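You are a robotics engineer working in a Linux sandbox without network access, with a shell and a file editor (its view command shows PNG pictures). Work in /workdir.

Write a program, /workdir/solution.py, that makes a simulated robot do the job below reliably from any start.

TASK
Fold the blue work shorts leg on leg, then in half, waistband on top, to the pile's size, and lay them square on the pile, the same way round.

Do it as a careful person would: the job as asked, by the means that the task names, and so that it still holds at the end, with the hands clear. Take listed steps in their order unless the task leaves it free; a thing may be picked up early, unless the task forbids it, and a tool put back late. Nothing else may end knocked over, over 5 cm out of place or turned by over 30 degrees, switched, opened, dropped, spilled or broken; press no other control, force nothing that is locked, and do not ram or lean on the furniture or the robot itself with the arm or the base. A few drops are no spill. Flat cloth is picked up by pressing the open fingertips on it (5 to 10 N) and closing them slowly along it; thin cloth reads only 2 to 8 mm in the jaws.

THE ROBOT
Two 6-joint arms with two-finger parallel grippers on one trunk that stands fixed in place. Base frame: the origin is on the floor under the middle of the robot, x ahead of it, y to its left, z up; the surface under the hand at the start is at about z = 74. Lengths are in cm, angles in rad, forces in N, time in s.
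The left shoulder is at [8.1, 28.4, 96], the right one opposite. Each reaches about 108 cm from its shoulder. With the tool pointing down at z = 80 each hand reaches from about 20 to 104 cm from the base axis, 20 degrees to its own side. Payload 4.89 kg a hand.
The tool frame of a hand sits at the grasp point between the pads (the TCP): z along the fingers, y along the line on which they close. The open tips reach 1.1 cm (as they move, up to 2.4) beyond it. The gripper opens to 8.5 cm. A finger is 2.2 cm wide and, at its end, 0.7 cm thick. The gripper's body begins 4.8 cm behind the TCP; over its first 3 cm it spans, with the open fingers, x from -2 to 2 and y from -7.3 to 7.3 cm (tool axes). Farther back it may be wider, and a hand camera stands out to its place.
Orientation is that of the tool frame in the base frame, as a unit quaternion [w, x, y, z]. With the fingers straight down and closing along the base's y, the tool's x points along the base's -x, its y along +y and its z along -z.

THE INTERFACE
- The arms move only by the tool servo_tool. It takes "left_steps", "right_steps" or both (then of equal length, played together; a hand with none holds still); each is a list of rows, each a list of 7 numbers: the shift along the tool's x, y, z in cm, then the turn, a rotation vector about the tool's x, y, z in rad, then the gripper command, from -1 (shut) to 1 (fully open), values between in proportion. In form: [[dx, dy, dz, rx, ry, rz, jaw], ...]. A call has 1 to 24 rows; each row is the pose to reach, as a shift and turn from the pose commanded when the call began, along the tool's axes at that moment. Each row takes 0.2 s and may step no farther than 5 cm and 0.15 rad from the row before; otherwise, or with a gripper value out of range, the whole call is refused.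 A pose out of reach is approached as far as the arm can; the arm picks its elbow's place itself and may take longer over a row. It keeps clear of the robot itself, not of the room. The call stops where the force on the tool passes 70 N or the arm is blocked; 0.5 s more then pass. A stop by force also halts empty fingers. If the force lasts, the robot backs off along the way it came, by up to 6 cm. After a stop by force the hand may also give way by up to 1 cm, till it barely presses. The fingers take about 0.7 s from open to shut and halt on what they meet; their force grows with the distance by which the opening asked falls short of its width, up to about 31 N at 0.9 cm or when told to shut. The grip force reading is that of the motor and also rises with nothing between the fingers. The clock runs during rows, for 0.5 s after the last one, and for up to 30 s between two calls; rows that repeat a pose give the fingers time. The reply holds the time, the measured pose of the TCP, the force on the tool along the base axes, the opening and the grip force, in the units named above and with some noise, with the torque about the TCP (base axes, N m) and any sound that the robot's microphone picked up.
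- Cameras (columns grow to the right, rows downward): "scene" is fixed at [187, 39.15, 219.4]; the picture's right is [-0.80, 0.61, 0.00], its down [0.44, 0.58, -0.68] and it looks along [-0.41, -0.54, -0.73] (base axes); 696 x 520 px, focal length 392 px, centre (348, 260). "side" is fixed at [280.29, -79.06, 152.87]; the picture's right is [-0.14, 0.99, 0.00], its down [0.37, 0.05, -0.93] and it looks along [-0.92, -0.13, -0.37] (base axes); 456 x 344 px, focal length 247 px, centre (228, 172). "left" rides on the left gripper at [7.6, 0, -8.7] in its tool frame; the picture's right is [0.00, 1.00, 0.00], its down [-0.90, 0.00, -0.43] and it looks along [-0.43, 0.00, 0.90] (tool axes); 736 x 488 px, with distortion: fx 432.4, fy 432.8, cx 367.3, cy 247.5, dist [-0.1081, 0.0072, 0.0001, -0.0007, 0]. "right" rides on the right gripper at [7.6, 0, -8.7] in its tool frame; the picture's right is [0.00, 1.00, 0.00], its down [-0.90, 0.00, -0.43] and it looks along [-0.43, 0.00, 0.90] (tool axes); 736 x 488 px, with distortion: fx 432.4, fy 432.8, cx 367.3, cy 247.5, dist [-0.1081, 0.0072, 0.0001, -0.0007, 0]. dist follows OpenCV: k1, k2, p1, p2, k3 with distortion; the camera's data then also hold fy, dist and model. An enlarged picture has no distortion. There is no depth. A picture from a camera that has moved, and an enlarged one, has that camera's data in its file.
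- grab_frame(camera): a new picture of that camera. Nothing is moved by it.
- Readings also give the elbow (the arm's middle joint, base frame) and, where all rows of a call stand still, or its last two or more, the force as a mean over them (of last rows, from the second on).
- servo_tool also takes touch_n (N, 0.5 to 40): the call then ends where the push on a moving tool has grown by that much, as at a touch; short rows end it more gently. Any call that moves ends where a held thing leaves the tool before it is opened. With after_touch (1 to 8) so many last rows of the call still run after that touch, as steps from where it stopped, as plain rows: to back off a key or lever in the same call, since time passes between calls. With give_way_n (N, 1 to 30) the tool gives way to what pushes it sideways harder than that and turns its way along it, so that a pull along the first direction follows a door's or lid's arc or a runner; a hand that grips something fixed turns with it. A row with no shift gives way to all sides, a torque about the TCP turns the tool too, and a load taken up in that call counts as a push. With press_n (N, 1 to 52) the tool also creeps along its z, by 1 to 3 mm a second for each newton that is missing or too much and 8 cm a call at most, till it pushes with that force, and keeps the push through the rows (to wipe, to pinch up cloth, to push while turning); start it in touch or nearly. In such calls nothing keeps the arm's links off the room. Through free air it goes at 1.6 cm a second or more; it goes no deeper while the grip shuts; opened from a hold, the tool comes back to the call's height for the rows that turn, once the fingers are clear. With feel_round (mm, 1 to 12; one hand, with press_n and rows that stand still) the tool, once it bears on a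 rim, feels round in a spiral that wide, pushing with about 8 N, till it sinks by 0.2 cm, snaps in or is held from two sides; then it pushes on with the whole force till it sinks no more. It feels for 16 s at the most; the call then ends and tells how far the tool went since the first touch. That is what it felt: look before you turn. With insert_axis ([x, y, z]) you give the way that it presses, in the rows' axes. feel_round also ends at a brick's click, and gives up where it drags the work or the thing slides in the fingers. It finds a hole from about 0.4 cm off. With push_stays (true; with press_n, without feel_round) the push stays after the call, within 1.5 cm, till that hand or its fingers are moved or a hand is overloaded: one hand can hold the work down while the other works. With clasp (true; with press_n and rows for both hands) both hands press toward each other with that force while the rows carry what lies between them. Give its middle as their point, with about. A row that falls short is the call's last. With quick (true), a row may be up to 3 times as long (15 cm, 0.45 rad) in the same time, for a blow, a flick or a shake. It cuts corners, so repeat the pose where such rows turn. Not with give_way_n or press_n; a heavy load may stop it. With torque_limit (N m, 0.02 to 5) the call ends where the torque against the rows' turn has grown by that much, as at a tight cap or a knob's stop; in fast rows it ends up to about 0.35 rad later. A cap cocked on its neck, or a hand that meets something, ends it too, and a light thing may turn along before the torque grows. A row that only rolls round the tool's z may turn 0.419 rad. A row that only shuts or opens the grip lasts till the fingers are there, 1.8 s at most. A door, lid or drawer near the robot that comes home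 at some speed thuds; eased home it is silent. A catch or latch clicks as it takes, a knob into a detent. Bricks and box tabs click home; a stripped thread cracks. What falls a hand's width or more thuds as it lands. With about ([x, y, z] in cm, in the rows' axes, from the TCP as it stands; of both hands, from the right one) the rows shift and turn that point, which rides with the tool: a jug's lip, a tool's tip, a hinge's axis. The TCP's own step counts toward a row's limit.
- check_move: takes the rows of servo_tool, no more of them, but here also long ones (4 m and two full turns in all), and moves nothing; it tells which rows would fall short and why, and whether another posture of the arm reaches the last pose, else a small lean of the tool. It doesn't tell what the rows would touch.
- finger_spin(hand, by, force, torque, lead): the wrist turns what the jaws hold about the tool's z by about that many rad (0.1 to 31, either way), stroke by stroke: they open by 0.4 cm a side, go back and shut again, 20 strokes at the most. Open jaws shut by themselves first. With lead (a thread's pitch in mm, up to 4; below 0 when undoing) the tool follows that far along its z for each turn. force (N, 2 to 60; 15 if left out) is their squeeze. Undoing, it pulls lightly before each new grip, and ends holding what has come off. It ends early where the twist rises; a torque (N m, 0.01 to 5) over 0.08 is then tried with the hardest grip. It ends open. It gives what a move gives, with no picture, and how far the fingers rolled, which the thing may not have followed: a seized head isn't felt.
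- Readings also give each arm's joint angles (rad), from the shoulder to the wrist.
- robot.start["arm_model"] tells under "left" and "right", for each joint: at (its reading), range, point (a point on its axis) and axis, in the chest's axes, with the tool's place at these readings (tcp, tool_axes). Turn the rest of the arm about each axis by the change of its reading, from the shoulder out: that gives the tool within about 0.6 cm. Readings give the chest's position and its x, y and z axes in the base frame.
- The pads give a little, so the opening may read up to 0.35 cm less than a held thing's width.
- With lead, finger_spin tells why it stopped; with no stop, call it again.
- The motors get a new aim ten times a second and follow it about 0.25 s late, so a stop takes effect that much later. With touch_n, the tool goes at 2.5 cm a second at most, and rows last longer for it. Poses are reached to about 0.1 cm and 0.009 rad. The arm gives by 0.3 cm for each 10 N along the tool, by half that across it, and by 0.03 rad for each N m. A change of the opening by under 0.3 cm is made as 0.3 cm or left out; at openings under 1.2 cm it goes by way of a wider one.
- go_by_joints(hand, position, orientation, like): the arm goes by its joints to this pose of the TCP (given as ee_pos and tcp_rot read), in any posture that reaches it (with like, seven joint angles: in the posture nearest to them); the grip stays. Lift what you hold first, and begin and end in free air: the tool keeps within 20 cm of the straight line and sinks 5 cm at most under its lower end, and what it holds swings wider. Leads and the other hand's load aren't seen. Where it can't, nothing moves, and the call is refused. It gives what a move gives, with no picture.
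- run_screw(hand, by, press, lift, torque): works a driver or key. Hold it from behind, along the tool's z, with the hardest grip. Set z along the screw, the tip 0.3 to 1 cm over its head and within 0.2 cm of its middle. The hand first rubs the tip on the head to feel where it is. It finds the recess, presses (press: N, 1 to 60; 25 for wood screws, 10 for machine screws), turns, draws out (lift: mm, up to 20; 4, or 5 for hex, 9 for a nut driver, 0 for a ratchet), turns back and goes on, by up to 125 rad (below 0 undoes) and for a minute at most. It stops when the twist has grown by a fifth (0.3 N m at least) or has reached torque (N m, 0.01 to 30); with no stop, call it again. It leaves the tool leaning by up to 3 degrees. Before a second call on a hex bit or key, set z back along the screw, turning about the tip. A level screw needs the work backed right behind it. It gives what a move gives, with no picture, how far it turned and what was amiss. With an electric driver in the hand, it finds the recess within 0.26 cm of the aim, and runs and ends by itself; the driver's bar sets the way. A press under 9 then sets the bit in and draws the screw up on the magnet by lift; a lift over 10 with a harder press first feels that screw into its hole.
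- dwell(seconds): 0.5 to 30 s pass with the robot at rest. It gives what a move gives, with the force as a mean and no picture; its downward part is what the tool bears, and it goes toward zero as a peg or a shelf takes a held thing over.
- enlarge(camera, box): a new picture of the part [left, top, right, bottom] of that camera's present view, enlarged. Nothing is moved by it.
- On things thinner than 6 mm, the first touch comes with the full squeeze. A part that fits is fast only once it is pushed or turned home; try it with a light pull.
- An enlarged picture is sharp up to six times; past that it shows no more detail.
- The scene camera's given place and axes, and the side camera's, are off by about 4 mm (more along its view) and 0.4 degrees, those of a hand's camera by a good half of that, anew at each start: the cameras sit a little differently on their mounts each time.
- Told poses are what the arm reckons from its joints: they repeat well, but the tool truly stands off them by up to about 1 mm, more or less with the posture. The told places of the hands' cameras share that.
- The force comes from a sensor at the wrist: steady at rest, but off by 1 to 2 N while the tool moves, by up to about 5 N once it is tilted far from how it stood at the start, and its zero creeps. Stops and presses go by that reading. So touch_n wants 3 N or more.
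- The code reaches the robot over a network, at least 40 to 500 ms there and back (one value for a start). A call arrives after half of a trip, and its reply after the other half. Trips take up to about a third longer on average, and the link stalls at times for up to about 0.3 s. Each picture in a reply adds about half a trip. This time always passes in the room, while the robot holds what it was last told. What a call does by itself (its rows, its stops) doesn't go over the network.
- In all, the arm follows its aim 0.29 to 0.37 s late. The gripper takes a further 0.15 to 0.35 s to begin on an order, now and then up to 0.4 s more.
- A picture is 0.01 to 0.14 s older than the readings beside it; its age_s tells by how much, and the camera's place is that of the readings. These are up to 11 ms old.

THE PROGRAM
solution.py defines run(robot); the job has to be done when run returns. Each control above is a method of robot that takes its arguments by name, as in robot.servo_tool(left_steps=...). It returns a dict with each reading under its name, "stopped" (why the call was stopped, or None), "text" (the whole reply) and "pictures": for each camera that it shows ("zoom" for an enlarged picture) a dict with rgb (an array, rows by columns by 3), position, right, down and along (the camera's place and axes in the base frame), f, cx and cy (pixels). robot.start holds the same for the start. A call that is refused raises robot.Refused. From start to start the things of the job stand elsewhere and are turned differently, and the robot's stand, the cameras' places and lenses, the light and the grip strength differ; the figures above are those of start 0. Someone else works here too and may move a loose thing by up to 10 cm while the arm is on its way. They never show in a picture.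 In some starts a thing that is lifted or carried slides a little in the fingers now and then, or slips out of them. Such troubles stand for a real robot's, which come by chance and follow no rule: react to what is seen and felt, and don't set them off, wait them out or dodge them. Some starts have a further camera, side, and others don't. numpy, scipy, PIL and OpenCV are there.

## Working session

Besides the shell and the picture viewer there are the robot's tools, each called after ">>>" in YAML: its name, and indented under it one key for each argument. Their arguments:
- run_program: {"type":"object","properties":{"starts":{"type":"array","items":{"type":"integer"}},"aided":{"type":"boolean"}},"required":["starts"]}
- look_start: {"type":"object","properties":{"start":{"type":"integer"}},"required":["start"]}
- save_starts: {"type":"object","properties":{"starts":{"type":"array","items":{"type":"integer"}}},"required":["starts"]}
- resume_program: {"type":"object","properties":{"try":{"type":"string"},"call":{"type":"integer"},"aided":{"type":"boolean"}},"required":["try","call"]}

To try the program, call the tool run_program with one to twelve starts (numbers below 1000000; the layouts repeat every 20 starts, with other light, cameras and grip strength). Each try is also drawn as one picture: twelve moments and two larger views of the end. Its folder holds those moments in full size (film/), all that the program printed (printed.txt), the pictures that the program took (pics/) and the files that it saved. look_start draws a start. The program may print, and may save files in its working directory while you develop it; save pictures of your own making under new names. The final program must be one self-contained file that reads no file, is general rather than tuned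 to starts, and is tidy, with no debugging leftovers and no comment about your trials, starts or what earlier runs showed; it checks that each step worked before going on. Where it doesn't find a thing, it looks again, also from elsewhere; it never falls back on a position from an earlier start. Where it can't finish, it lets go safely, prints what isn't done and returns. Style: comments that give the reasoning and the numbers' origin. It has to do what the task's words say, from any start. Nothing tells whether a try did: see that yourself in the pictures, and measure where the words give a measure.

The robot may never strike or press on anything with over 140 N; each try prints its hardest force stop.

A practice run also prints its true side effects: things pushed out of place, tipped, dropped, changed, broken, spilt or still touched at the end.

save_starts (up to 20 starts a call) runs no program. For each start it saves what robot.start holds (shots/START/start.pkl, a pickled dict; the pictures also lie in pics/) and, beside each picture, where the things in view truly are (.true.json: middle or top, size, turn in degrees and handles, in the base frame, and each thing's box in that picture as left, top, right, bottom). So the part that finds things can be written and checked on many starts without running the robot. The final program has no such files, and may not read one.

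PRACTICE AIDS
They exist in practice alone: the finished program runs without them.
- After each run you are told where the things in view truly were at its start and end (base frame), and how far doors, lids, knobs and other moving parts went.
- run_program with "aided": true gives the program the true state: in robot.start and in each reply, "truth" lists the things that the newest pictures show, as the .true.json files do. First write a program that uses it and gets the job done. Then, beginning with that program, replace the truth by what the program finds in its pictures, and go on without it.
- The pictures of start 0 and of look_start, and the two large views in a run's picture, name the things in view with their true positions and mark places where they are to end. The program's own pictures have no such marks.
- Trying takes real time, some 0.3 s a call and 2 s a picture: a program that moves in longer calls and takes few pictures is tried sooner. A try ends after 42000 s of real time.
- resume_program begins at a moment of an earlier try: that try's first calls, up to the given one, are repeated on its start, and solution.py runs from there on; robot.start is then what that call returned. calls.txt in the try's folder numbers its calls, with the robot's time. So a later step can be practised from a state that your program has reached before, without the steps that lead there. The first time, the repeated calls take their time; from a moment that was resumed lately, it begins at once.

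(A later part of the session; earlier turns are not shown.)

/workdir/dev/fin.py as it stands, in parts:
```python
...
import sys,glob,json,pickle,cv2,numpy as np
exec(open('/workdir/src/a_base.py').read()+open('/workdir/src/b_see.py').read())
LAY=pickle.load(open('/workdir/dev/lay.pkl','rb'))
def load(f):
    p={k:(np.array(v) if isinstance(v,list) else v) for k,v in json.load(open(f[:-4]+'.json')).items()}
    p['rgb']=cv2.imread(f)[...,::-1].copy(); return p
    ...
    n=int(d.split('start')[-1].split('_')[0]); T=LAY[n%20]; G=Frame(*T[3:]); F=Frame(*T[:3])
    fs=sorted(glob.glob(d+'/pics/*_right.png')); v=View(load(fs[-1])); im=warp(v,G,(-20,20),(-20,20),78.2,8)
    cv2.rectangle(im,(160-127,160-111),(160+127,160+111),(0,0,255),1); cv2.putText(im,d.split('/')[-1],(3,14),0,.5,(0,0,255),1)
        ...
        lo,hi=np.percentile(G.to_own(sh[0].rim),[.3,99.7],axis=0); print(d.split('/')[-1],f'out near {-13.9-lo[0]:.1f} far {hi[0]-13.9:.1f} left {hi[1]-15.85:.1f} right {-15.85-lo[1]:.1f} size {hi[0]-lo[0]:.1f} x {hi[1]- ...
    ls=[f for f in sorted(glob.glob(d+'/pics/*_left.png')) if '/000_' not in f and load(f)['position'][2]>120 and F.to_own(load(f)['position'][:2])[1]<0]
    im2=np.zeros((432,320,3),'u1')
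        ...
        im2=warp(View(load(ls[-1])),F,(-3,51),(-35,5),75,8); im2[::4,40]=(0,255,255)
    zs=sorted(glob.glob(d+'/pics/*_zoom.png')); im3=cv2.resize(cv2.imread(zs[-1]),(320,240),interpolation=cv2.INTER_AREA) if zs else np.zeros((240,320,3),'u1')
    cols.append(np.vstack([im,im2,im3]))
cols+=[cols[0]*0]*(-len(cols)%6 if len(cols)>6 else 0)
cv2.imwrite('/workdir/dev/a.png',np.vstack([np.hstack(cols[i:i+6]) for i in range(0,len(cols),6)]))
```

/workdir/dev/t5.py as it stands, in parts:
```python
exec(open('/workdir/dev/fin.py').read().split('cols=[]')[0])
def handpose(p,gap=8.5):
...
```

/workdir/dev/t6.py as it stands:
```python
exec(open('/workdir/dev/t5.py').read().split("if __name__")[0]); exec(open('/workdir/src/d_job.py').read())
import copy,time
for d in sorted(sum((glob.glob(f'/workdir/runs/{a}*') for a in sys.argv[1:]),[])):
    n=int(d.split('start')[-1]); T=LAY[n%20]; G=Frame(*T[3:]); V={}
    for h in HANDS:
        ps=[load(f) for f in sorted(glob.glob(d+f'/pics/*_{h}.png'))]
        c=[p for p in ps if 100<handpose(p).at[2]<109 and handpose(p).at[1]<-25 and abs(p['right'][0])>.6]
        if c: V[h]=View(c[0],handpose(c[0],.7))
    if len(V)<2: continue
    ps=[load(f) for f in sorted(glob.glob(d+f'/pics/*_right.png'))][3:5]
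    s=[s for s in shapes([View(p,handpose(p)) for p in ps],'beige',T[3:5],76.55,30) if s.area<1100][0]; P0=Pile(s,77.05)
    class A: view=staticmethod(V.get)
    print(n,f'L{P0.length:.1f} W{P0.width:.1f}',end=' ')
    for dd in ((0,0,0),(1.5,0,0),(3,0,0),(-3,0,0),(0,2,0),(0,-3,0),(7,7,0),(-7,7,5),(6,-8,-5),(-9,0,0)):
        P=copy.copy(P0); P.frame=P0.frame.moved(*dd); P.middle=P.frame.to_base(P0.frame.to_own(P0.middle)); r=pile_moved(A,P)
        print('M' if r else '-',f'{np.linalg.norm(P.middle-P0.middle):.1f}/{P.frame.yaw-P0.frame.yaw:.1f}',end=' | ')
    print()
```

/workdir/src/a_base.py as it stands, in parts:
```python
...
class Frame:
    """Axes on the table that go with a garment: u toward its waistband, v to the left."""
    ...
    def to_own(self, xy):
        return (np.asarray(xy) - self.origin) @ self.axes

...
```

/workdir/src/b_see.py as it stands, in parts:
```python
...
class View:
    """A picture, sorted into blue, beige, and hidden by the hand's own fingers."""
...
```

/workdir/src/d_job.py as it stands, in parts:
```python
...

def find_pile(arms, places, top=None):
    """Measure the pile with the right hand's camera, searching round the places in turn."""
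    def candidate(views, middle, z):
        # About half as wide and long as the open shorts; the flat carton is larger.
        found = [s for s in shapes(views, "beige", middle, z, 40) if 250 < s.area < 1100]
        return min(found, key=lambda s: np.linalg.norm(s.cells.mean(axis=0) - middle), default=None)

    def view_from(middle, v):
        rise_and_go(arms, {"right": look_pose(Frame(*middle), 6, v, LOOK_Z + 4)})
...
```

>>> run_program:
  starts: [60,75,61,48,72,79,63,71,73,77]
  aided: true

```text
start 60: the program ran to its end; ended at 113 s after 64 calls; force stops 0; side effects: none; picture: runs/011_start60/film.png
truly, at the start (base frame, cm): blue work shorts middle [54.1, 15.9, 74.3], its own corners (two of the hem, then the upper outer ends) [[30.6, 47.8, 74.6], [30.1, -15.6, 74.6], [78.1, -4.1, 74.7], [78.3, 35.2, 75.1]], the middle of its top edge [78.3, 15.7, 74.2], 100% lying open; folded beige shorts middle [46.8, -44.9, 76.4], turned -91.0 degrees; folded black shorts middle [45.9, -44.9, 74.8], turned -94.0 degrees; spares box right front ear middle [89.9, -11.1, 74.1], turned to -0.0 degrees (shut 90.0, open 0.0); spares box right side middle [89.9, -22.8, 74.1], turned to 0.0 degrees (shut 90.0, open 0.0)
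truly, at the end (base frame, cm): blue work shorts middle [45.9, -42.3, 78.1], its own corners (two of the hem, then the upper outer ends) [[53.5, -60.0, 77.0], [55.8, -58.3, 77.0], [60.4, -46.5, 77.3], [59.9, -48.8, 78.4]], the middle of its top edge [59.8, -29.3, 79.4], 31% lying open; folded beige shorts middle [46.8, -44.9, 76.4], turned -91.0 degrees; spares box leaflet middle [73.9, -50.0, 87.3], turned 90.0 degrees
truly, parts that move: spares box right front ear turns from 90 (shut) to 0 (open) degrees: -0 at the start, -0 to -0 on the way, -0 at the end; spares box right side turns from 90 (shut) to 0 (open) degrees: 0 at the start, 0 to 0 on the way, 0 at the end; spares box inner wall turns from 90 (shut) to 0 (open) degrees: 0 at the start, 0 to 0 on the way, 0 at the end; spares box wall top turns from 90 (shut) to 0 (open) degrees: -0 at the start, -0 to -0 on the way, -0 at the end; spares box front wall turns from 90 (shut) to 0 (open) degrees: -0 at the start, -0 to -0 on the way, -0 at the end; spares box right back ear turns from 90 (shut) to 0 (open) degrees: 0 at the start, 0 to 0 on the way, 0 at the end; spares box back wall turns from 90 (shut) to 0 (open) degrees: -0 at the start, -0 to -0 on the way, -0 at the end; spares box left front ear turns from 90 (shut) to 0 (open) degrees: -0 at the start, -0 to -0 on the way, -0 at the end
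{'near': 0.11940363852655093, 'far': 0.1504033011901207, 'left': 1.1108552080768253, 'right': -0.10656952397825847}

start 75: the program ran to its end; ended at 133 s after 63 calls; force stops 0; side effects: none; picture: runs/011_start75/film.png
truly, at the start (base frame, cm): blue work shorts middle [57.2, 16.0, 74.3], its own corners (two of the hem, then the upper outer ends) [[33.2, 47.5, 74.6], [33.6, -15.9, 74.6], [81.5, -3.7, 74.7], [81.2, 35.6, 75.1]], the middle of its top edge [81.4, 16.2, 74.2], 100% lying open
truly, at the end (base frame, cm): blue work shorts middle [48.6, -41.3, 78.1], its own corners (two of the hem, then the upper outer ends) [[55.4, -59.8, 77.2], [57.6, -58.7, 77.7], [64.2, -44.0, 77.3], [63.5, -46.1, 78.3]], the middle of its top edge [62.2, -26.8, 79.5], 32% lying open; folded beige shorts middle [49.7, -43.8, 76.4], turned -89.0 degrees
truly, parts that move: spares box right front ear turns from 90 (shut) to 0 (open) degrees: -0 at the start, -0 to -0 on the way, -0 at the end; spares box right side turns from 90 (shut) to 0 (open) degrees: 0 at the start, 0 to 0 on the way, 0 at the end; spares box inner wall turns from 90 (shut) to 0 (open) degrees: 0 at the start, 0 to 0 on the way, 0 at the end; spares box wall top turns from 90 (shut) to 0 (open) degrees: -0 at the start, -0 to -0 on the way, -0 at the end; spares box front wall turns from 90 (shut) to 0 (open) degrees: -0 at the start, -0 to -0 on the way, -0 at the end; spares box right back ear turns from 90 (shut) to 0 (open) degrees: 0 at the start, 0 to 0 on the way, 0 at the end; spares box back wall turns from 90 (shut) to 0 (open) degrees: -0 at the start, -0 to -0 on the way, -0 at the end
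{'near': 0.48756002374057134, 'far': 0.465909220294602, 'left': 1.9263864971919014, 'right': 0.9772557944011631}

start 61: the program ran to its end; ended at 99 s after 62 calls; force stops 0; side effects: none; picture: runs/011_start61/film.png
truly, at the start (base frame, cm): blue work shorts middle [48.8, 0.0, 74.3], its own corners (two of the hem, then the upper outer ends) [[25.0, 31.7, 74.7], [25.0, -31.7, 74.7], [73.0, -19.8, 74.7], [72.9, 19.5, 75.1]], the middle of its top edge [73.0, 0.0, 74.2], 100% lying open; folded beige shorts middle [38.6, -53.0, 76.4], turned -89.0 degrees; folded black shorts middle [37.8, -53.2, 74.8], turned -91.0 degrees; spares box leaflet middle [68.9, -60.0, 87.3], turned 90.0 degrees; spares box right side middle [84.9, -32.8, 74.1], turned to 0.0 degrees (shut 90.0, open 0.0); spares box right front ear middle [84.9, -21.1, 74.1], turned to -0.0 degrees (shut 90.0, open 0.0); spares box right back ear middle [85.0, -44.4, 74.1], turned to 0.0 degrees (shut 90.0, open 0.0)
truly, at the end (base frame, cm): blue work shorts middle [37.7, -50.4, 78.1], its own corners (two of the hem, then the upper outer ends) [[44.3, -67.3, 77.3], [46.6, -66.5, 77.7], [53.7, -54.8, 77.2], [52.8, -56.0, 78.7]], the middle of its top edge [52.5, -36.8, 79.6], 32% lying open; folded beige shorts middle [38.6, -53.0, 76.4], turned -89.0 degrees
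truly, parts that move: spares box right side turns from 90 (shut) to 0 (open) degrees: 0 at the start, 0 to 0 on the way, 0 at the end; spares box right front ear turns from 90 (shut) to 0 (open) degrees: -0 at the start, -0 to -0 on the way, -0 at the end; spares box right back ear turns from 90 (shut) to 0 (open) degrees: 0 at the start, 0 to 0 on the way, 0 at the end; spares box front wall turns from 90 (shut) to 0 (open) degrees: -0 at the start, -0 to -0 on the way, -0 at the end; spares box wall top turns from 90 (shut) to 0 (open) degrees: -0 at the start, -0 to -0 on the way, -0 at the end; spares box inner wall turns from 90 (shut) to 0 (open) degrees: 0 at the start, 0 to 0 on the way, 0 at the end; spares box back wall turns from 90 (shut) to 0 (open) degrees: -0 at the start, -0 to -0 on the way, -0 at the end; spares box right lid wing turns from 90 (shut) to 0 (open) degrees: 0 at the start, 0 to 0 on the way, 0 at the end
{'near': 0.24078824617160643, 'far': 1.1886603226220238, 'left': 1.025051666879653, 'right': -0.4517535783420783}

start 48: the program ran to its end; ended at 104 s after 64 calls; force stops 0; side effects: none; picture: runs/011_start48/film.png
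truly, at the start (base frame, cm): blue work shorts middle [48.8, 0.0, 74.3], its own corners (two of the hem, then the upper outer ends) [[25.0, 31.7, 74.7], [25.0, -31.7, 74.7], [73.0, -19.8, 74.7], [72.9, 19.5, 75.1]], the middle of its top edge [73.0, 0.0, 74.2], 100% lying open; spares box right front ear middle [84.9, -21.1, 74.1], turned to -0.0 degrees (shut 90.0, open 0.0); spares box right side middle [84.9, -32.8, 74.1], turned to 0.0 degrees (shut 90.0, open 0.0); spares box right back ear middle [85.0, -44.4, 74.1], turned to 0.0 degrees (shut 90.0, open 0.0); spares box front wall middle [96.0, -21.3, 74.1], turned to -0.0 degrees (shut 90.0, open 0.0); spares box wall top middle [96.0, -18.5, 74.1], turned to -0.0 degrees (shut 90.0, open 0.0); spares box inner wall middle [96.0, -15.8, 74.1], turned to 0.0 degrees (shut 90.0, open 0.0); spares box leaflet middle [68.9, -60.0, 87.3], turned 90.0 degrees; spares box middle [96.0, -32.8, 74.1], turned 180.0 degrees; blue packet middle [96.0, -5.5, 75.1], turned 176.0 degrees
truly, at the end (base frame, cm): blue work shorts middle [40.2, -51.2, 78.1], its own corners (two of the hem, then the upper outer ends) [[47.8, -68.5, 77.2], [50.6, -67.4, 77.0], [55.1, -55.1, 77.4], [54.7, -56.7, 78.6]], the middle of its top edge [54.2, -37.4, 79.2], 31% lying open; spares box right front ear middle [84.9, -21.1, 74.1], turned to -0.0 degrees (shut 90.0, open 0.0); folded beige shorts middle [41.3, -53.7, 76.4], turned -88.0 degrees
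truly, parts that move: spares box right front ear turns from 90 (shut) to 0 (open) degrees: -0 at the start, -0 to -0 on the way, -0 at the end; spares box right side turns from 90 (shut) to 0 (open) degrees: 0 at the start, 0 to 0 on the way, 0 at the end; spares box right back ear turns from 90 (shut) to 0 (open) degrees: 0 at the start, 0 to 0 on the way, 0 at the end; spares box front wall turns from 90 (shut) to 0 (open) degrees: -0 at the start, -0 to -0 on the way, -0 at the end; spares box wall top turns from 90 (shut) to 0 (open) degrees: -0 at the start, -0 to -0 on the way, -0 at the end; spares box inner wall turns from 90 (shut) to 0 (open) degrees: 0 at the start, 0 to 0 on the way, 0 at the end; spares box back wall turns from 90 (shut) to 0 (open) degrees: -0 at the start, -0 to -0 on the way, -0 at the end; spares box right lid wing turns from 90 (shut) to 0 (open) degrees: 0 at the start, 0 to 0 on the way, 0 at the end
{'near': 0.10073509658926602, 'far': 0.3110695118463589, 'left': 0.8410346130243792, 'right': -0.03087852705013816}

start 72: the program ran to its end; ended at 110 s after 62 calls; force stops 0; side effects: none; picture: runs/011_start72/film.png
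truly, at the start (base frame, cm): blue work shorts middle [48.8, 0.0, 74.3], its own corners (two of the hem, then the upper outer ends) [[25.0, 31.7, 74.7], [25.0, -31.7, 74.7], [73.0, -19.8, 74.7], [72.9, 19.5, 75.1]], the middle of its top edge [73.0, 0.0, 74.2], 100% lying open; spares box leaflet middle [69.0, -60.0, 87.3], turned 90.0 degrees; spares box right side middle [84.9, -32.8, 74.1], turned to 0.0 degrees (shut 90.0, open 0.0); spares box right front ear middle [85.0, -21.1, 74.1], turned to -0.0 degrees (shut 90.0, open 0.0); folded beige shorts middle [39.3, -52.0, 76.4], turned -87.0 degrees; spares box right back ear middle [85.0, -44.3, 74.1], turned to 0.0 degrees (shut 90.0, open 0.0); folded black shorts middle [38.6, -52.0, 74.8], turned -89.0 degrees
truly, at the end (base frame, cm): blue work shorts middle [37.9, -49.8, 78.1], its own corners (two of the hem, then the upper outer ends) [[46.1, -67.1, 77.0], [48.5, -65.6, 77.4], [52.6, -54.0, 77.4], [52.3, -55.8, 78.4]], the middle of its top edge [51.9, -36.3, 79.2], 31% lying open; folded beige shorts middle [39.3, -52.0, 76.4], turned -87.0 degrees; spares box right front ear middle [85.0, -21.1, 74.1], turned to -0.0 degrees (shut 90.0, open 0.0)
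truly, parts that move: spares box right side turns from 90 (shut) to 0 (open) degrees: 0 at the start, 0 to 0 on the way, 0 at the end; spares box right front ear turns from 90 (shut) to 0 (open) degrees: -0 at the start, -0 to -0 on the way, -0 at the end; spares box right back ear turns from 90 (shut) to 0 (open) degrees: 0 at the start, 0 to 0 on the way, 0 at the end; spares box front wall turns from 90 (shut) to 0 (open) degrees: -0 at the start, -0 to -0 on the way, -0 at the end; spares box wall top turns from 90 (shut) to 0 (open) degrees: -0 at the start, -0 to -0 on the way, -0 at the end; spares box inner wall turns from 90 (shut) to 0 (open) degrees: 0 at the start, 0 to 0 on the way, 0 at the end; spares box back wall turns from 90 (shut) to 0 (open) degrees: -0 at the start, -0 to -0 on the way, -0 at the end; spares box right lid wing turns from 90 (shut) to 0 (open) degrees: 0 at the start, 0 to 0 on the way, 0 at the end
{'near': 0.8279758365187287, 'far': 0.1495626118456066, 'left': 0.6244108133566759, 'right': 0.008821987500915895}

start 79: the program ran to its end; ended at 109 s after 63 calls; force stops 0; side effects: none; picture: runs/011_start79/film.png
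truly, at the start (base frame, cm): blue work shorts middle [48.8, 0.0, 74.3], its own corners (two of the hem, then the upper outer ends) [[25.0, 31.7, 74.7], [25.0, -31.7, 74.7], [73.0, -19.8, 74.7], [72.9, 19.5, 75.1]], the middle of its top edge [73.0, 0.0, 74.2], 100% lying open; spares box leaflet middle [69.0, -60.0, 87.3], turned 90.0 degrees; spares box right side middle [84.9, -32.8, 74.1], turned to 0.0 degrees (shut 90.0, open 0.0); spares box right front ear middle [85.0, -21.1, 74.1], turned to -0.0 degrees (shut 90.0, open 0.0); spares box right back ear middle [85.0, -44.3, 74.1], turned to 0.0 degrees (shut 90.0, open 0.0); folded beige shorts middle [40.5, -52.3, 76.4], turned -85.0 degrees; folded black shorts middle [39.8, -52.2, 74.8], turned -88.0 degrees; spares box middle [96.0, -32.8, 74.1], turned -180.0 degrees; spares box right lid wing middle [86.0, -55.7, 74.1], turned to 0.0 degrees (shut 90.0, open 0.0); spares box front wall middle [96.0, -21.2, 74.1], turned to -0.0 degrees (shut 90.0, open 0.0); spares box wall top middle [96.0, -18.5, 74.1], turned to -0.0 degrees (shut 90.0, open 0.0)
truly, at the end (base frame, cm): blue work shorts middle [39.5, -49.7, 78.1], its own corners (two of the hem, then the upper outer ends) [[49.1, -66.4, 77.0], [51.4, -64.7, 77.2], [54.7, -52.5, 77.4], [54.4, -54.1, 78.7]], the middle of its top edge [52.2, -34.9, 79.1], 31% lying open; folded beige shorts middle [40.5, -52.3, 76.4], turned -85.0 degrees; spares box right front ear middle [85.0, -21.1, 74.1], turned to -0.0 degrees (shut 90.0, open 0.0)
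truly, parts that move: spares box right side turns from 90 (shut) to 0 (open) degrees: 0 at the start, 0 to 0 on the way, 0 at the end; spares box right front ear turns from 90 (shut) to 0 (open) degrees: -0 at the start, -0 to -0 on the way, -0 at the end; spares box right back ear turns from 90 (shut) to 0 (open) degrees: 0 at the start, 0 to 0 on the way, 0 at the end; spares box right lid wing turns from 90 (shut) to 0 (open) degrees: 0 at the start, 0 to 0 on the way, 0 at the end; spares box front wall turns from 90 (shut) to 0 (open) degrees: -0 at the start, -0 to -0 on the way, -0 at the end; spares box wall top turns from 90 (shut) to 0 (open) degrees: -0 at the start, -0 to -0 on the way, -0 at the end; spares box inner wall turns from 90 (shut) to 0 (open) degrees: 0 at the start, 0 to 0 on the way, 0 at the end; spares box back wall turns from 90 (shut) to 0 (open) degrees: -0 at the start, -0 to -0 on the way, -0 at the end
{'near': -0.30458954334739263, 'far': 0.4957966776480127, 'left': 1.5234926923005594, 'right': -0.5803817598790424}

start 63: the program ran to its end; ended at 124 s after 64 calls; force stops 0; side effects: none; picture: runs/011_start63/film.png
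truly, at the start (base frame, cm): blue work shorts middle [53.8, 5.0, 74.3], its own corners (two of the hem, then the upper outer ends) [[30.0, 36.7, 74.7], [30.0, -26.7, 74.7], [78.0, -14.8, 74.7], [77.9, 24.5, 75.1]], the middle of its top edge [78.0, 5.0, 74.2], 100% lying open
truly, at the end (base frame, cm): blue work shorts middle [45.4, -46.8, 78.1], its own corners (two of the hem, then the upper outer ends) [[55.9, -63.0, 77.0], [57.6, -62.0, 77.8], [60.3, -49.3, 77.4], [60.3, -50.8, 78.6]], the middle of its top edge [57.5, -31.6, 79.1], 31% lying open; folded beige shorts middle [46.4, -49.1, 76.4], turned -81.0 degrees; spares box right front ear middle [89.9, -16.1, 74.1], turned to -0.0 degrees (shut 90.0, open 0.0)
truly, parts that move: spares box right front ear turns from 90 (shut) to 0 (open) degrees: -0 at the start, -0 to -0 on the way, -0 at the end; spares box right side turns from 90 (shut) to 0 (open) degrees: 0 at the start, 0 to 0 on the way, 0 at the end; spares box right back ear turns from 90 (shut) to 0 (open) degrees: 0 at the start, 0 to 0 on the way, 0 at the end; spares box front wall turns from 90 (shut) to 0 (open) degrees: -0 at the start, -0 to -0 on the way, -0 at the end; spares box wall top turns from 90 (shut) to 0 (open) degrees: -0 at the start, -0 to -0 on the way, -0 at the end; spares box inner wall turns from 90 (shut) to 0 (open) degrees: 0 at the start, 0 to 0 on the way, 0 at the end; spares box back wall turns from 90 (shut) to 0 (open) degrees: -0 at the start, -0 to -0 on the way, -0 at the end; spares box right lid wing turns from 90 (shut) to 0 (open) degrees: 0 at the start, 0 to 0 on the way, 0 at the end
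{'near': -0.4609935599366749, 'far': 0.1864260620026208, 'left': 0.3794714465911961, 'right': -0.29558622633349785}

start 71: the program ran to its end; ended at 115 s after 63 calls; force stops 0; side effects: none; picture: runs/011_start71/film.png
truly, at the start (base frame, cm): blue work shorts middle [49.4, 3.2, 74.3], its own corners (two of the hem, then the upper outer ends) [[25.6, 34.9, 74.7], [25.6, -28.5, 74.7], [73.6, -16.6, 74.7], [73.5, 22.7, 75.1]], the middle of its top edge [73.6, 3.2, 74.2], 100% lying open; spares box right side middle [84.9, -32.8, 74.1], turned to 0.0 degrees (shut 90.0, open 0.0); spares box right front ear middle [85.0, -21.1, 74.1], turned to -0.0 degrees (shut 90.0, open 0.0); spares box leaflet middle [69.0, -60.0, 87.3], turned 90.0 degrees; spares box right back ear middle [85.0, -44.3, 74.1], turned to 0.0 degrees (shut 90.0, open 0.0); folded beige shorts middle [41.2, -50.0, 76.4], turned -92.0 degrees; spares box middle [96.0, -32.8, 74.1], turned -180.0 degrees; folded black shorts middle [40.3, -49.8, 74.8], turned -95.0 degrees; spares box front wall middle [96.0, -21.2, 74.1], turned to -0.0 degrees (shut 90.0, open 0.0); spares box wall top middle [96.0, -18.5, 74.1], turned to -0.0 degrees (shut 90.0, open 0.0); spares box right lid wing middle [86.0, -55.7, 74.1], turned to 0.0 degrees (shut 90.0, open 0.0); spares box inner wall middle [96.0, -15.8, 74.1], turned to 0.0 degrees (shut 90.0, open 0.0); spares box back wall middle [96.0, -44.4, 74.1], turned to -0.0 degrees (shut 90.0, open 0.0)
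truly, at the end (base frame, cm): blue work shorts middle [40.1, -47.4, 78.1], its own corners (two of the hem, then the upper outer ends) [[45.8, -65.5, 77.3], [47.5, -65.4, 78.2], [55.2, -52.5, 77.3], [54.9, -53.7, 79.1]], the middle of its top edge [55.5, -34.4, 79.2], 32% lying open; folded beige shorts middle [41.2, -50.0, 76.4], turned -92.0 degrees
truly, parts that move: spares box right side turns from 90 (shut) to 0 (open) degrees: 0 at the start, 0 to 0 on the way, 0 at the end; spares box right front ear turns from 90 (shut) to 0 (open) degrees: -0 at the start, -0 to -0 on the way, -0 at the end; spares box right back ear turns from 90 (shut) to 0 (open) degrees: 0 at the start, 0 to 0 on the way, 0 at the end; spares box front wall turns from 90 (shut) to 0 (open) degrees: -0 at the start, -0 to -0 on the way, -0 at the end; spares box wall top turns from 90 (shut) to 0 (open) degrees: -0 at the start, -0 to -0 on the way, -0 at the end; spares box right lid wing turns from 90 (shut) to 0 (open) degrees: 0 at the start, 0 to 0 on the way, 0 at the end; spares box inner wall turns from 90 (shut) to 0 (open) degrees: 0 at the start, 0 to 0 on the way, 0 at the end; spares box back wall turns from 90 (shut) to 0 (open) degrees: -0 at the start, -0 to -0 on the way, -0 at the end
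{'near': 0.754069235142312, 'far': 0.5919240153306404, 'left': 1.0959080915972503, 'right': 0.12278009248637645}

start 73: the program ran to its end; ended at 103 s after 62 calls; force stops 0; side effects: none; picture: runs/011_start73/film.png
truly, at the start (base frame, cm): blue work shorts middle [48.8, 0.0, 74.3], its own corners (two of the hem, then the upper outer ends) [[25.0, 31.7, 74.7], [25.0, -31.7, 74.7], [73.0, -19.8, 74.7], [72.9, 19.5, 75.1]], the middle of its top edge [73.0, 0.0, 74.2], 100% lying open; spares box right front ear middle [84.9, -21.1, 74.1], turned to -0.0 degrees (shut 90.0, open 0.0); spares box right side middle [84.9, -32.8, 74.1], turned to 0.0 degrees (shut 90.0, open 0.0); spares box right back ear middle [85.0, -44.4, 74.1], turned to 0.0 degrees (shut 90.0, open 0.0); spares box front wall middle [96.0, -21.3, 74.1], turned to -0.0 degrees (shut 90.0, open 0.0); spares box wall top middle [96.0, -18.5, 74.1], turned to -0.0 degrees (shut 90.0, open 0.0); spares box inner wall middle [96.0, -15.8, 74.1], turned to 0.0 degrees (shut 90.0, open 0.0); spares box middle [96.0, -32.8, 74.1], turned 180.0 degrees; spares box leaflet middle [68.9, -60.0, 87.3], turned 90.0 degrees; blue packet middle [96.0, -5.5, 75.1], turned 176.0 degrees
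truly, at the end (base frame, cm): blue work shorts middle [41.1, -50.5, 78.1], its own corners (two of the hem, then the upper outer ends) [[45.9, -67.4, 77.3], [47.4, -68.1, 77.9], [55.5, -57.2, 75.6], [54.7, -57.3, 80.0]], the middle of its top edge [56.9, -38.9, 79.4], 32% lying open; folded beige shorts middle [41.3, -52.6, 76.4], turned -95.0 degrees; spares box right front ear middle [84.9, -21.1, 74.1], turned to -0.0 degrees (shut 90.0, open 0.0)
truly, parts that move: spares box right front ear turns from 90 (shut) to 0 (open) degrees: -0 at the start, -0 to -0 on the way, -0 at the end; spares box right side turns from 90 (shut) to 0 (open) degrees: 0 at the start, 0 to 0 on the way, 0 at the end; spares box right back ear turns from 90 (shut) to 0 (open) degrees: 0 at the start, 0 to 0 on the way, 0 at the end; spares box front wall turns from 90 (shut) to 0 (open) degrees: -0 at the start, -0 to -0 on the way, -0 at the end; spares box wall top turns from 90 (shut) to 0 (open) degrees: -0 at the start, -0 to -0 on the way, -0 at the end; spares box inner wall turns from 90 (shut) to 0 (open) degrees: 0 at the start, 0 to 0 on the way, 0 at the end; spares box back wall turns from 90 (shut) to 0 (open) degrees: -0 at the start, -0 to -0 on the way, -0 at the end; spares box right lid wing turns from 90 (shut) to 0 (open) degrees: 0 at the start, 0 to 0 on the way, 0 at the end
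{'near': 0.5956999023509627, 'far': 1.4227688094053192, 'left': 0.35830156341206504, 'right': -0.3352831407293735}

start 77: the program ran to its end; ended at 106 s after 62 calls; force stops 0; side effects: none; picture: runs/011_start77/film.png
truly, at the start (base frame, cm): blue work shorts middle [51.8, 4.8, 74.3], its own corners (two of the hem, then the upper outer ends) [[30.2, 38.0, 74.6], [26.0, -25.2, 74.6], [74.6, -16.6, 74.7], [77.1, 22.6, 75.1]], the middle of its top edge [75.9, 3.2, 74.2], 100% lying open; spares box right front ear middle [84.9, -21.1, 74.1], turned to -0.0 degrees (shut 90.0, open 0.0); spares box right side middle [84.9, -32.8, 74.1], turned to 0.0 degrees (shut 90.0, open 0.0); spares box right back ear middle [85.0, -44.4, 74.1], turned to 0.0 degrees (shut 90.0, open 0.0); spares box front wall middle [96.0, -21.3, 74.1], turned to -0.0 degrees (shut 90.0, open 0.0); spares box wall top middle [96.0, -18.5, 74.1], turned to -0.0 degrees (shut 90.0, open 0.0); spares box inner wall middle [96.0, -15.8, 74.1], turned to 0.0 degrees (shut 90.0, open 0.0); spares box middle [96.0, -32.8, 74.1], turned 180.0 degrees; spares box leaflet middle [68.9, -60.0, 87.3], turned 90.0 degrees; blue packet middle [96.0, -5.5, 75.1], turned 176.0 degrees
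truly, at the end (base frame, cm): blue work shorts middle [40.8, -53.0, 78.1], its own corners (two of the hem, then the upper outer ends) [[48.4, -70.7, 77.1], [50.8, -68.8, 77.0], [55.6, -57.3, 77.4], [54.9, -59.9, 78.5]], the middle of its top edge [55.2, -40.4, 79.3], 31% lying open; spares box right front ear middle [84.9, -21.1, 74.1], turned to -0.0 degrees (shut 90.0, open 0.0); folded beige shorts middle [42.0, -56.1, 76.4], turned -92.0 degrees; spares box leaflet middle [68.9, -60.0, 87.3], turned 90.0 degrees
truly, parts that move: spares box right front ear turns from 90 (shut) to 0 (open) degrees: -0 at the start, -0 to -0 on the way, -0 at the end; spares box right side turns from 90 (shut) to 0 (open) degrees: 0 at the start, 0 to 0 on the way, 0 at the end; spares box right back ear turns from 90 (shut) to 0 (open) degrees: 0 at the start, 0 to 0 on the way, 0 at the end; spares box front wall turns from 90 (shut) to 0 (open) degrees: -0 at the start, -0 to -0 on the way, -0 at the end; spares box wall top turns from 90 (shut) to 0 (open) degrees: -0 at the start, -0 to -0 on the way, -0 at the end; spares box inner wall turns from 90 (shut) to 0 (open) degrees: 0 at the start, 0 to 0 on the way, 0 at the end; spares box back wall turns from 90 (shut) to 0 (open) degrees: -0 at the start, -0 to -0 on the way, -0 at the end; spares box left front ear turns from 90 (shut) to 0 (open) degrees: -0 at the start, -0 to -0 on the way, -0 at the end
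{'near': 0.4556526265833555, 'far': 0.005244028492612074, 'left': 1.4429248175156182, 'right': -0.8535959416868444}
```

```bash
cd /workdir && python3 - <<'E'
s=open('dev/fin.py').read()
a=s.index("    ls=[f for f"); b=s.index("    zs=sorted")
s=s[:a]+s[b:]
s=s.replace("np.vstack([im,im2,im3])","np.vstack([im,im3]) if zs else im")
s=s.replace("fs=sorted(glob.glob(d+'/pics/*_right.png')); v=View(load(fs[-1]))","fs=sorted(glob.glob(d+'/pics/*_right.png')); v=View(load(fs[-1]))")
s=s.replace("% 6","%5").replace("-len(cols)%6 if len(cols)>6","-len(cols)%5 if len(cols)>5").replace("cols[i:i+6]) for i in range(0,len(cols),6)","cols[i:i+5]) for i in range(0,len(cols),5)")
open('dev/fin.py','w').write(s)
E
python3 dev/fin.py 011; cp dev/a.png dev/b.png
cat > dev/lg.py <<'E'
import sys,glob,re,pickle,numpy as np
exec(open('/workdir/src/a_base.py').read()); LAY=pickle.load(open('/workdir/dev/lay.pkl','rb'))
for d in sorted(sum((glob.glob(f'/workdir/runs/{a}*') for a in sys.argv[1:]),[])):
    n=int(d.split('start')[-1].split('_')[0]); T=LAY[n%20]; F=Frame(*T[:3]); G=Frame(*T[3:]); L=open(d+'/log.txt').read().split('\n')
    tr=lambda l:np.array(eval('['+l[l.index('[[')+1:l.index(']]')+1]+','+l[l.index('neck')+5:l.index(' top')]+']'))
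    w=[' '.join(re.findall(r'w=([\d.]+)',l)) for l in L if l.startswith('[pinch') or l.startswith('[carry') or (l.startswith('[fold_legs') and re.search(r'w=0\.',l))]
    o=f'{n:4d} w '+'|'.join(w[:3]+w[-1:])
    f=[l for l in L if 'TRUTH fold_legs' in l]
    if f: c=tr(f[-1]); q=F.to_own(c[:,:2]); o+=f'  fold1 hem{q[1,1]-q[0,1]:+.1f} z{c[0,2]-74:.1f} waist{q[2,1]-q[3,1]:+.1f} z{c[3,2]-74:.1f} neck{q[4,1]:+.1f}'
    e=[l for l in L if 'TRUTH end' in l]
    if e: c=tr(e[-1]); q=G.to_own(c[:,:2]); o+=f'  end neck({q[4,0]:.1f},{q[4,1]:.1f}) hemv {q[:2,1].min():.1f} waist u{q[2,0]:.1f},{q[3,0]:.1f} z{c[2,2]-77.2:.1f},{c[3,2]-77.2:.1f} top{float(e[-1].split("top")[-1])-77.2:.1f}'
    o+=' '+' '.join(x.split(')')[0].split('(')[-1].replace(' ','') for l in L if l.startswith('choose') for x in [l])
    o+=' '+' '.join(l.split('top')[1][:5] for l in L if l.startswith('find_pile'))[:5]+(' MOVED' if 'pile_moved True' in L else '')
    print(o)
    for l in L:
        if l.startswith('   !'): print('      ',l[:200])
E
python3 dev/lg.py 010 011; python3 dev/t6.py 011
```

```text
011_start48 out near -0.1 far -0.0 left 0.5 right -1.1 size 27.7 x 31.1
011_start60 out near -0.1 far -0.1 left 0.4 right -0.5 size 27.5 x 31.5
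011_start61 out near 0.5 far 0.5 left 0.7 right -1.4 size 28.8 x 31.1
011_start63 out near -0.9 far 0.2 left -0.1 right -0.7 size 27.2 x 30.9
011_start71 out near 0.7 far 0.2 left 0.6 right -0.8 size 28.7 x 31.5
011_start72 out near 0.3 far 0.1 left 0.4 right -0.8 size 28.2 x 31.3
011_start73 out near 0.7 far 0.7 left -0.0 right -1.0 size 29.2 x 30.7
011_start75 out near 0.3 far 0.1 left 1.3 right 0.4 size 28.2 x 33.5
011_start77 out near 0.3 far -0.5 left 1.0 right -1.4 size 27.6 x 31.3
011_start79 out near -0.6 far 0.0 left 0.9 right -1.5 size 27.2 x 31.1
  10 w 0.4 0.48|0.36 0.44|0.36 0.44  fold1 hem-0.8 z2.2 waist+1.6 z1.1 neck-1.7  end neck(28.0,61.2) hemv 32.0 waist u28.0,27.0 z-3.0,-2.1 top0.1 8,20 77.07
  42 w 0.61 0.61|0.15 0.46|1.06 1.06|0.53 0.72  fold1 hem-1.0 z2.2 waist-0.3 z2.4 neck-0.9  end neck(13.7,15.9) hemv -14.5 waist u14.4,13.3 z0.1,2.9 top3.8 0,20 40,-5,0 77.02
  46 w 0.39 0.6|0.39 0.48|1.08 0.72|0.87 0.69  fold1 hem-0.2 z2.1 waist+1.5 z0.9 neck-1.9  end neck(13.1,15.0) hemv -15.3 waist u13.3,13.0 z0.2,1.0 top3.7 -8,20 50,-5,0 77.08
  48 w   end neck(33.6,52.6) hemv 22.6 waist u32.9,34.1 z-2.5,-2.1 top-1.4  
  56 w 0.38 0.45|0.35 0.38|0.66 0.77|0.63 0.73  fold1 hem-0.7 z2.1 waist+1.2 z1.3 neck-1.6  end neck(12.7,16.2) hemv -13.9 waist u13.6,13.2 z0.2,1.3 top4.0 0,20 40,-20,0 77.06
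  58 w 0.41 0.55|0.35 0.52|0.49 0.99|0.43 0.93  fold1 hem-0.3 z2.1 waist+1.0 z1.3 neck-1.3  end neck(12.3,16.3) hemv -16.1 waist u12.5,13.2 z0.2,1.7 top4.2 0,20 40,10,0 77.04
  48 w 0.39 0.45|0.39 0.39|6.03 6.0|0.69 0.72  fold1 hem-0.3 z1.8 waist+0.2 z1.7 neck-0.7  end neck(13.5,15.8) hemv -15.0 waist u13.7,13.3 z0.2,1.4 top3.9 0,20 40,-20,0 77.15
  60 w 0.44 0.31|0.44 0.31|5.98 6.05|0.75 0.71  fold1 hem-0.5 z3.1 waist+1.1 z1.4 neck-1.1  end neck(12.7,15.8) hemv -15.0 waist u13.6,13.2 z0.1,1.2 top3.5 0,20 50,25,4 77.19
  61 w 0.72 0.44|0.6 0.4|6.04 6.04|0.56 0.56  fold1 hem-0.7 z2.0 waist+0.5 z1.7 neck-1.0  end neck(14.2,16.0) hemv -14.4 waist u15.1,14.1 z0.0,1.5 top3.9 0,20 40,-20,0 77.12
  63 w 0.48 0.37|0.44 0.41|6.05 6.05|0.65 0.71  fold1 hem-1.1 z2.4 waist+0.7 z1.5 neck-1.0  end neck(13.7,15.5) hemv -15.2 waist u13.7,13.5 z0.2,1.4 top3.4 0,20 40,10,0 77.17
  71 w 0.41 0.43|0.35 0.41|5.99 6.05|1.16 0.73  fold1 hem+0.1 z1.9 waist+0.4 z1.8 neck-0.6  end neck(13.8,16.1) hemv -15.3 waist u14.2,13.9 z0.1,1.9 top3.9 0,20 50,-5,4 77.16
  72 w 0.49 0.45|0.49 0.45|5.98 5.98|0.63 0.66  fold1 hem+0.3 z1.8 waist+0.7 z1.6 neck-0.7  end neck(13.4,15.0) hemv -15.4 waist u13.2,12.8 z0.2,1.2 top4.1 0,20 40,-20,0 77.15
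  73 w 0.84 0.61|0.8 0.42|6.04 6.0|0.91 0.72  fold1 hem-0.4 z2.1 waist+0.3 z1.6 neck-0.8  end neck(14.3,15.0) hemv -14.9 waist u14.5,13.8 z-1.6,2.8 top3.2 0,20 40,-20,4 77.14
  75 w 0.44 0.32|0.36 0.32|6.04 5.96|0.68 0.76  fold1 hem-0.4 z3.0 waist+0.6 z1.6 neck-1.1  end neck(12.8,16.8) hemv -16.1 waist u14.5,13.8 z0.1,1.1 top3.9 0,20 50,25,4 77.14
  77 w 0.44 0.68|0.39 0.39|6.03 6.03|0.75 0.65  fold1 hem+0.4 z1.9 waist+1.4 z1.4 neck-1.4  end neck(12.6,16.2) hemv -14.4 waist u13.6,13.0 z0.2,1.3 top3.9 0,20 50,-5,0 77.11
  79 w 0.47 0.59|0.43 0.47|6.04 6.01|0.68 0.71  fold1 hem-0.1 z1.9 waist+0.3 z1.7 neck-0.7  end neck(13.2,16.3) hemv -14.8 waist u14.1,13.7 z0.2,1.5 top3.8 0,20 40,-20,0 77.15
48 L27.0 W30.5 - 0.0/0.0 | M 0.4/-0.1 | M 0.4/-0.1 | M 0.3/-0.0 | M 0.3/-0.2 | M 0.4/0.2 | M 0.3/0.2 | M 0.4/0.2 | M 0.3/-0.8 | M 0.3/-0.0 | 
60 L27.3 W30.5 - 0.0/0.0 | M 0.8/0.1 | M 0.9/1.0 | M 0.8/0.7 | M 0.7/0.6 | M 0.7/0.4 | M 0.7/0.2 | M 0.7/0.7 | M 0.7/0.4 | M 0.8/0.5 | 
61 L27.4 W30.9 - 0.0/0.0 | M 0.7/-0.8 | M 0.7/-0.4 | M 0.7/-0.7 | M 0.7/-0.9 | M 0.7/-0.9 | M 0.7/-0.2 | M 0.7/-0.4 | M 0.6/-1.3 | M 0.7/-0.3 | 
63 L27.2 W30.6 - 0.0/0.0 | M 0.6/0.4 | M 0.6/0.1 | M 0.6/-0.1 | M 0.6/0.7 | M 0.6/0.1 | M 0.6/0.9 | M 0.6/1.1 | M 0.6/-0.3 | M 0.6/0.1 | 
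71 L27.3 W30.5 - 0.0/0.0 | M 0.2/-0.0 | M 0.0/0.0 | M 0.1/-0.0 | M 0.1/-0.5 | M 0.2/-0.0 | M 0.1/-0.4 | M 0.1/-0.4 | M 0.3/-3.0 | M 0.1/0.0 | 
72 L27.3 W30.7 - 0.0/0.0 | M 0.1/0.0 | M 0.2/0.0 | M 0.2/0.0 | M 0.1/-0.1 | M 0.0/0.0 | M 0.1/0.2 | M 0.2/0.7 | M 0.1/-0.7 | M 0.2/0.3 | 
73 L27.1 W30.4 - 0.0/0.0 | M 0.5/-0.5 | M 0.5/-0.2 | M 0.5/-0.1 | M 0.5/-0.3 | M 0.5/-0.2 | M 0.5/0.0 | M 0.5/0.2 | M 0.5/-0.3 | M 0.6/-0.0 | 
75 L27.2 W30.5 - 0.0/0.0 | M 0.4/0.1 | M 0.5/0.0 | M 0.4/0.3 | M 0.7/0.6 | M 0.4/-0.1 | M 0.5/0.1 | M 0.6/0.8 | M 0.5/-0.2 | M 0.4/0.1 | 
77 L27.1 W30.7 - 0.0/0.0 | M 0.6/0.4 | M 0.7/0.2 | M 0.7/0.1 | M 0.7/0.9 | M 0.7/0.3 | M 0.7/0.4 | M 0.8/1.1 | M 0.7/0.7 | M 0.7/0.2 | 
79 L26.9 W30.3 - 0.0/0.0 | - 1.5/0.0 | M 0.2/-0.0 | - 3.0/0.0 | M 0.2/-0.3 | M 0.3/-0.1 | M 0.1/-0.9 | M 0.3/0.5 | M 0.2/-1.6 | M 0.2/0.0 | 
```

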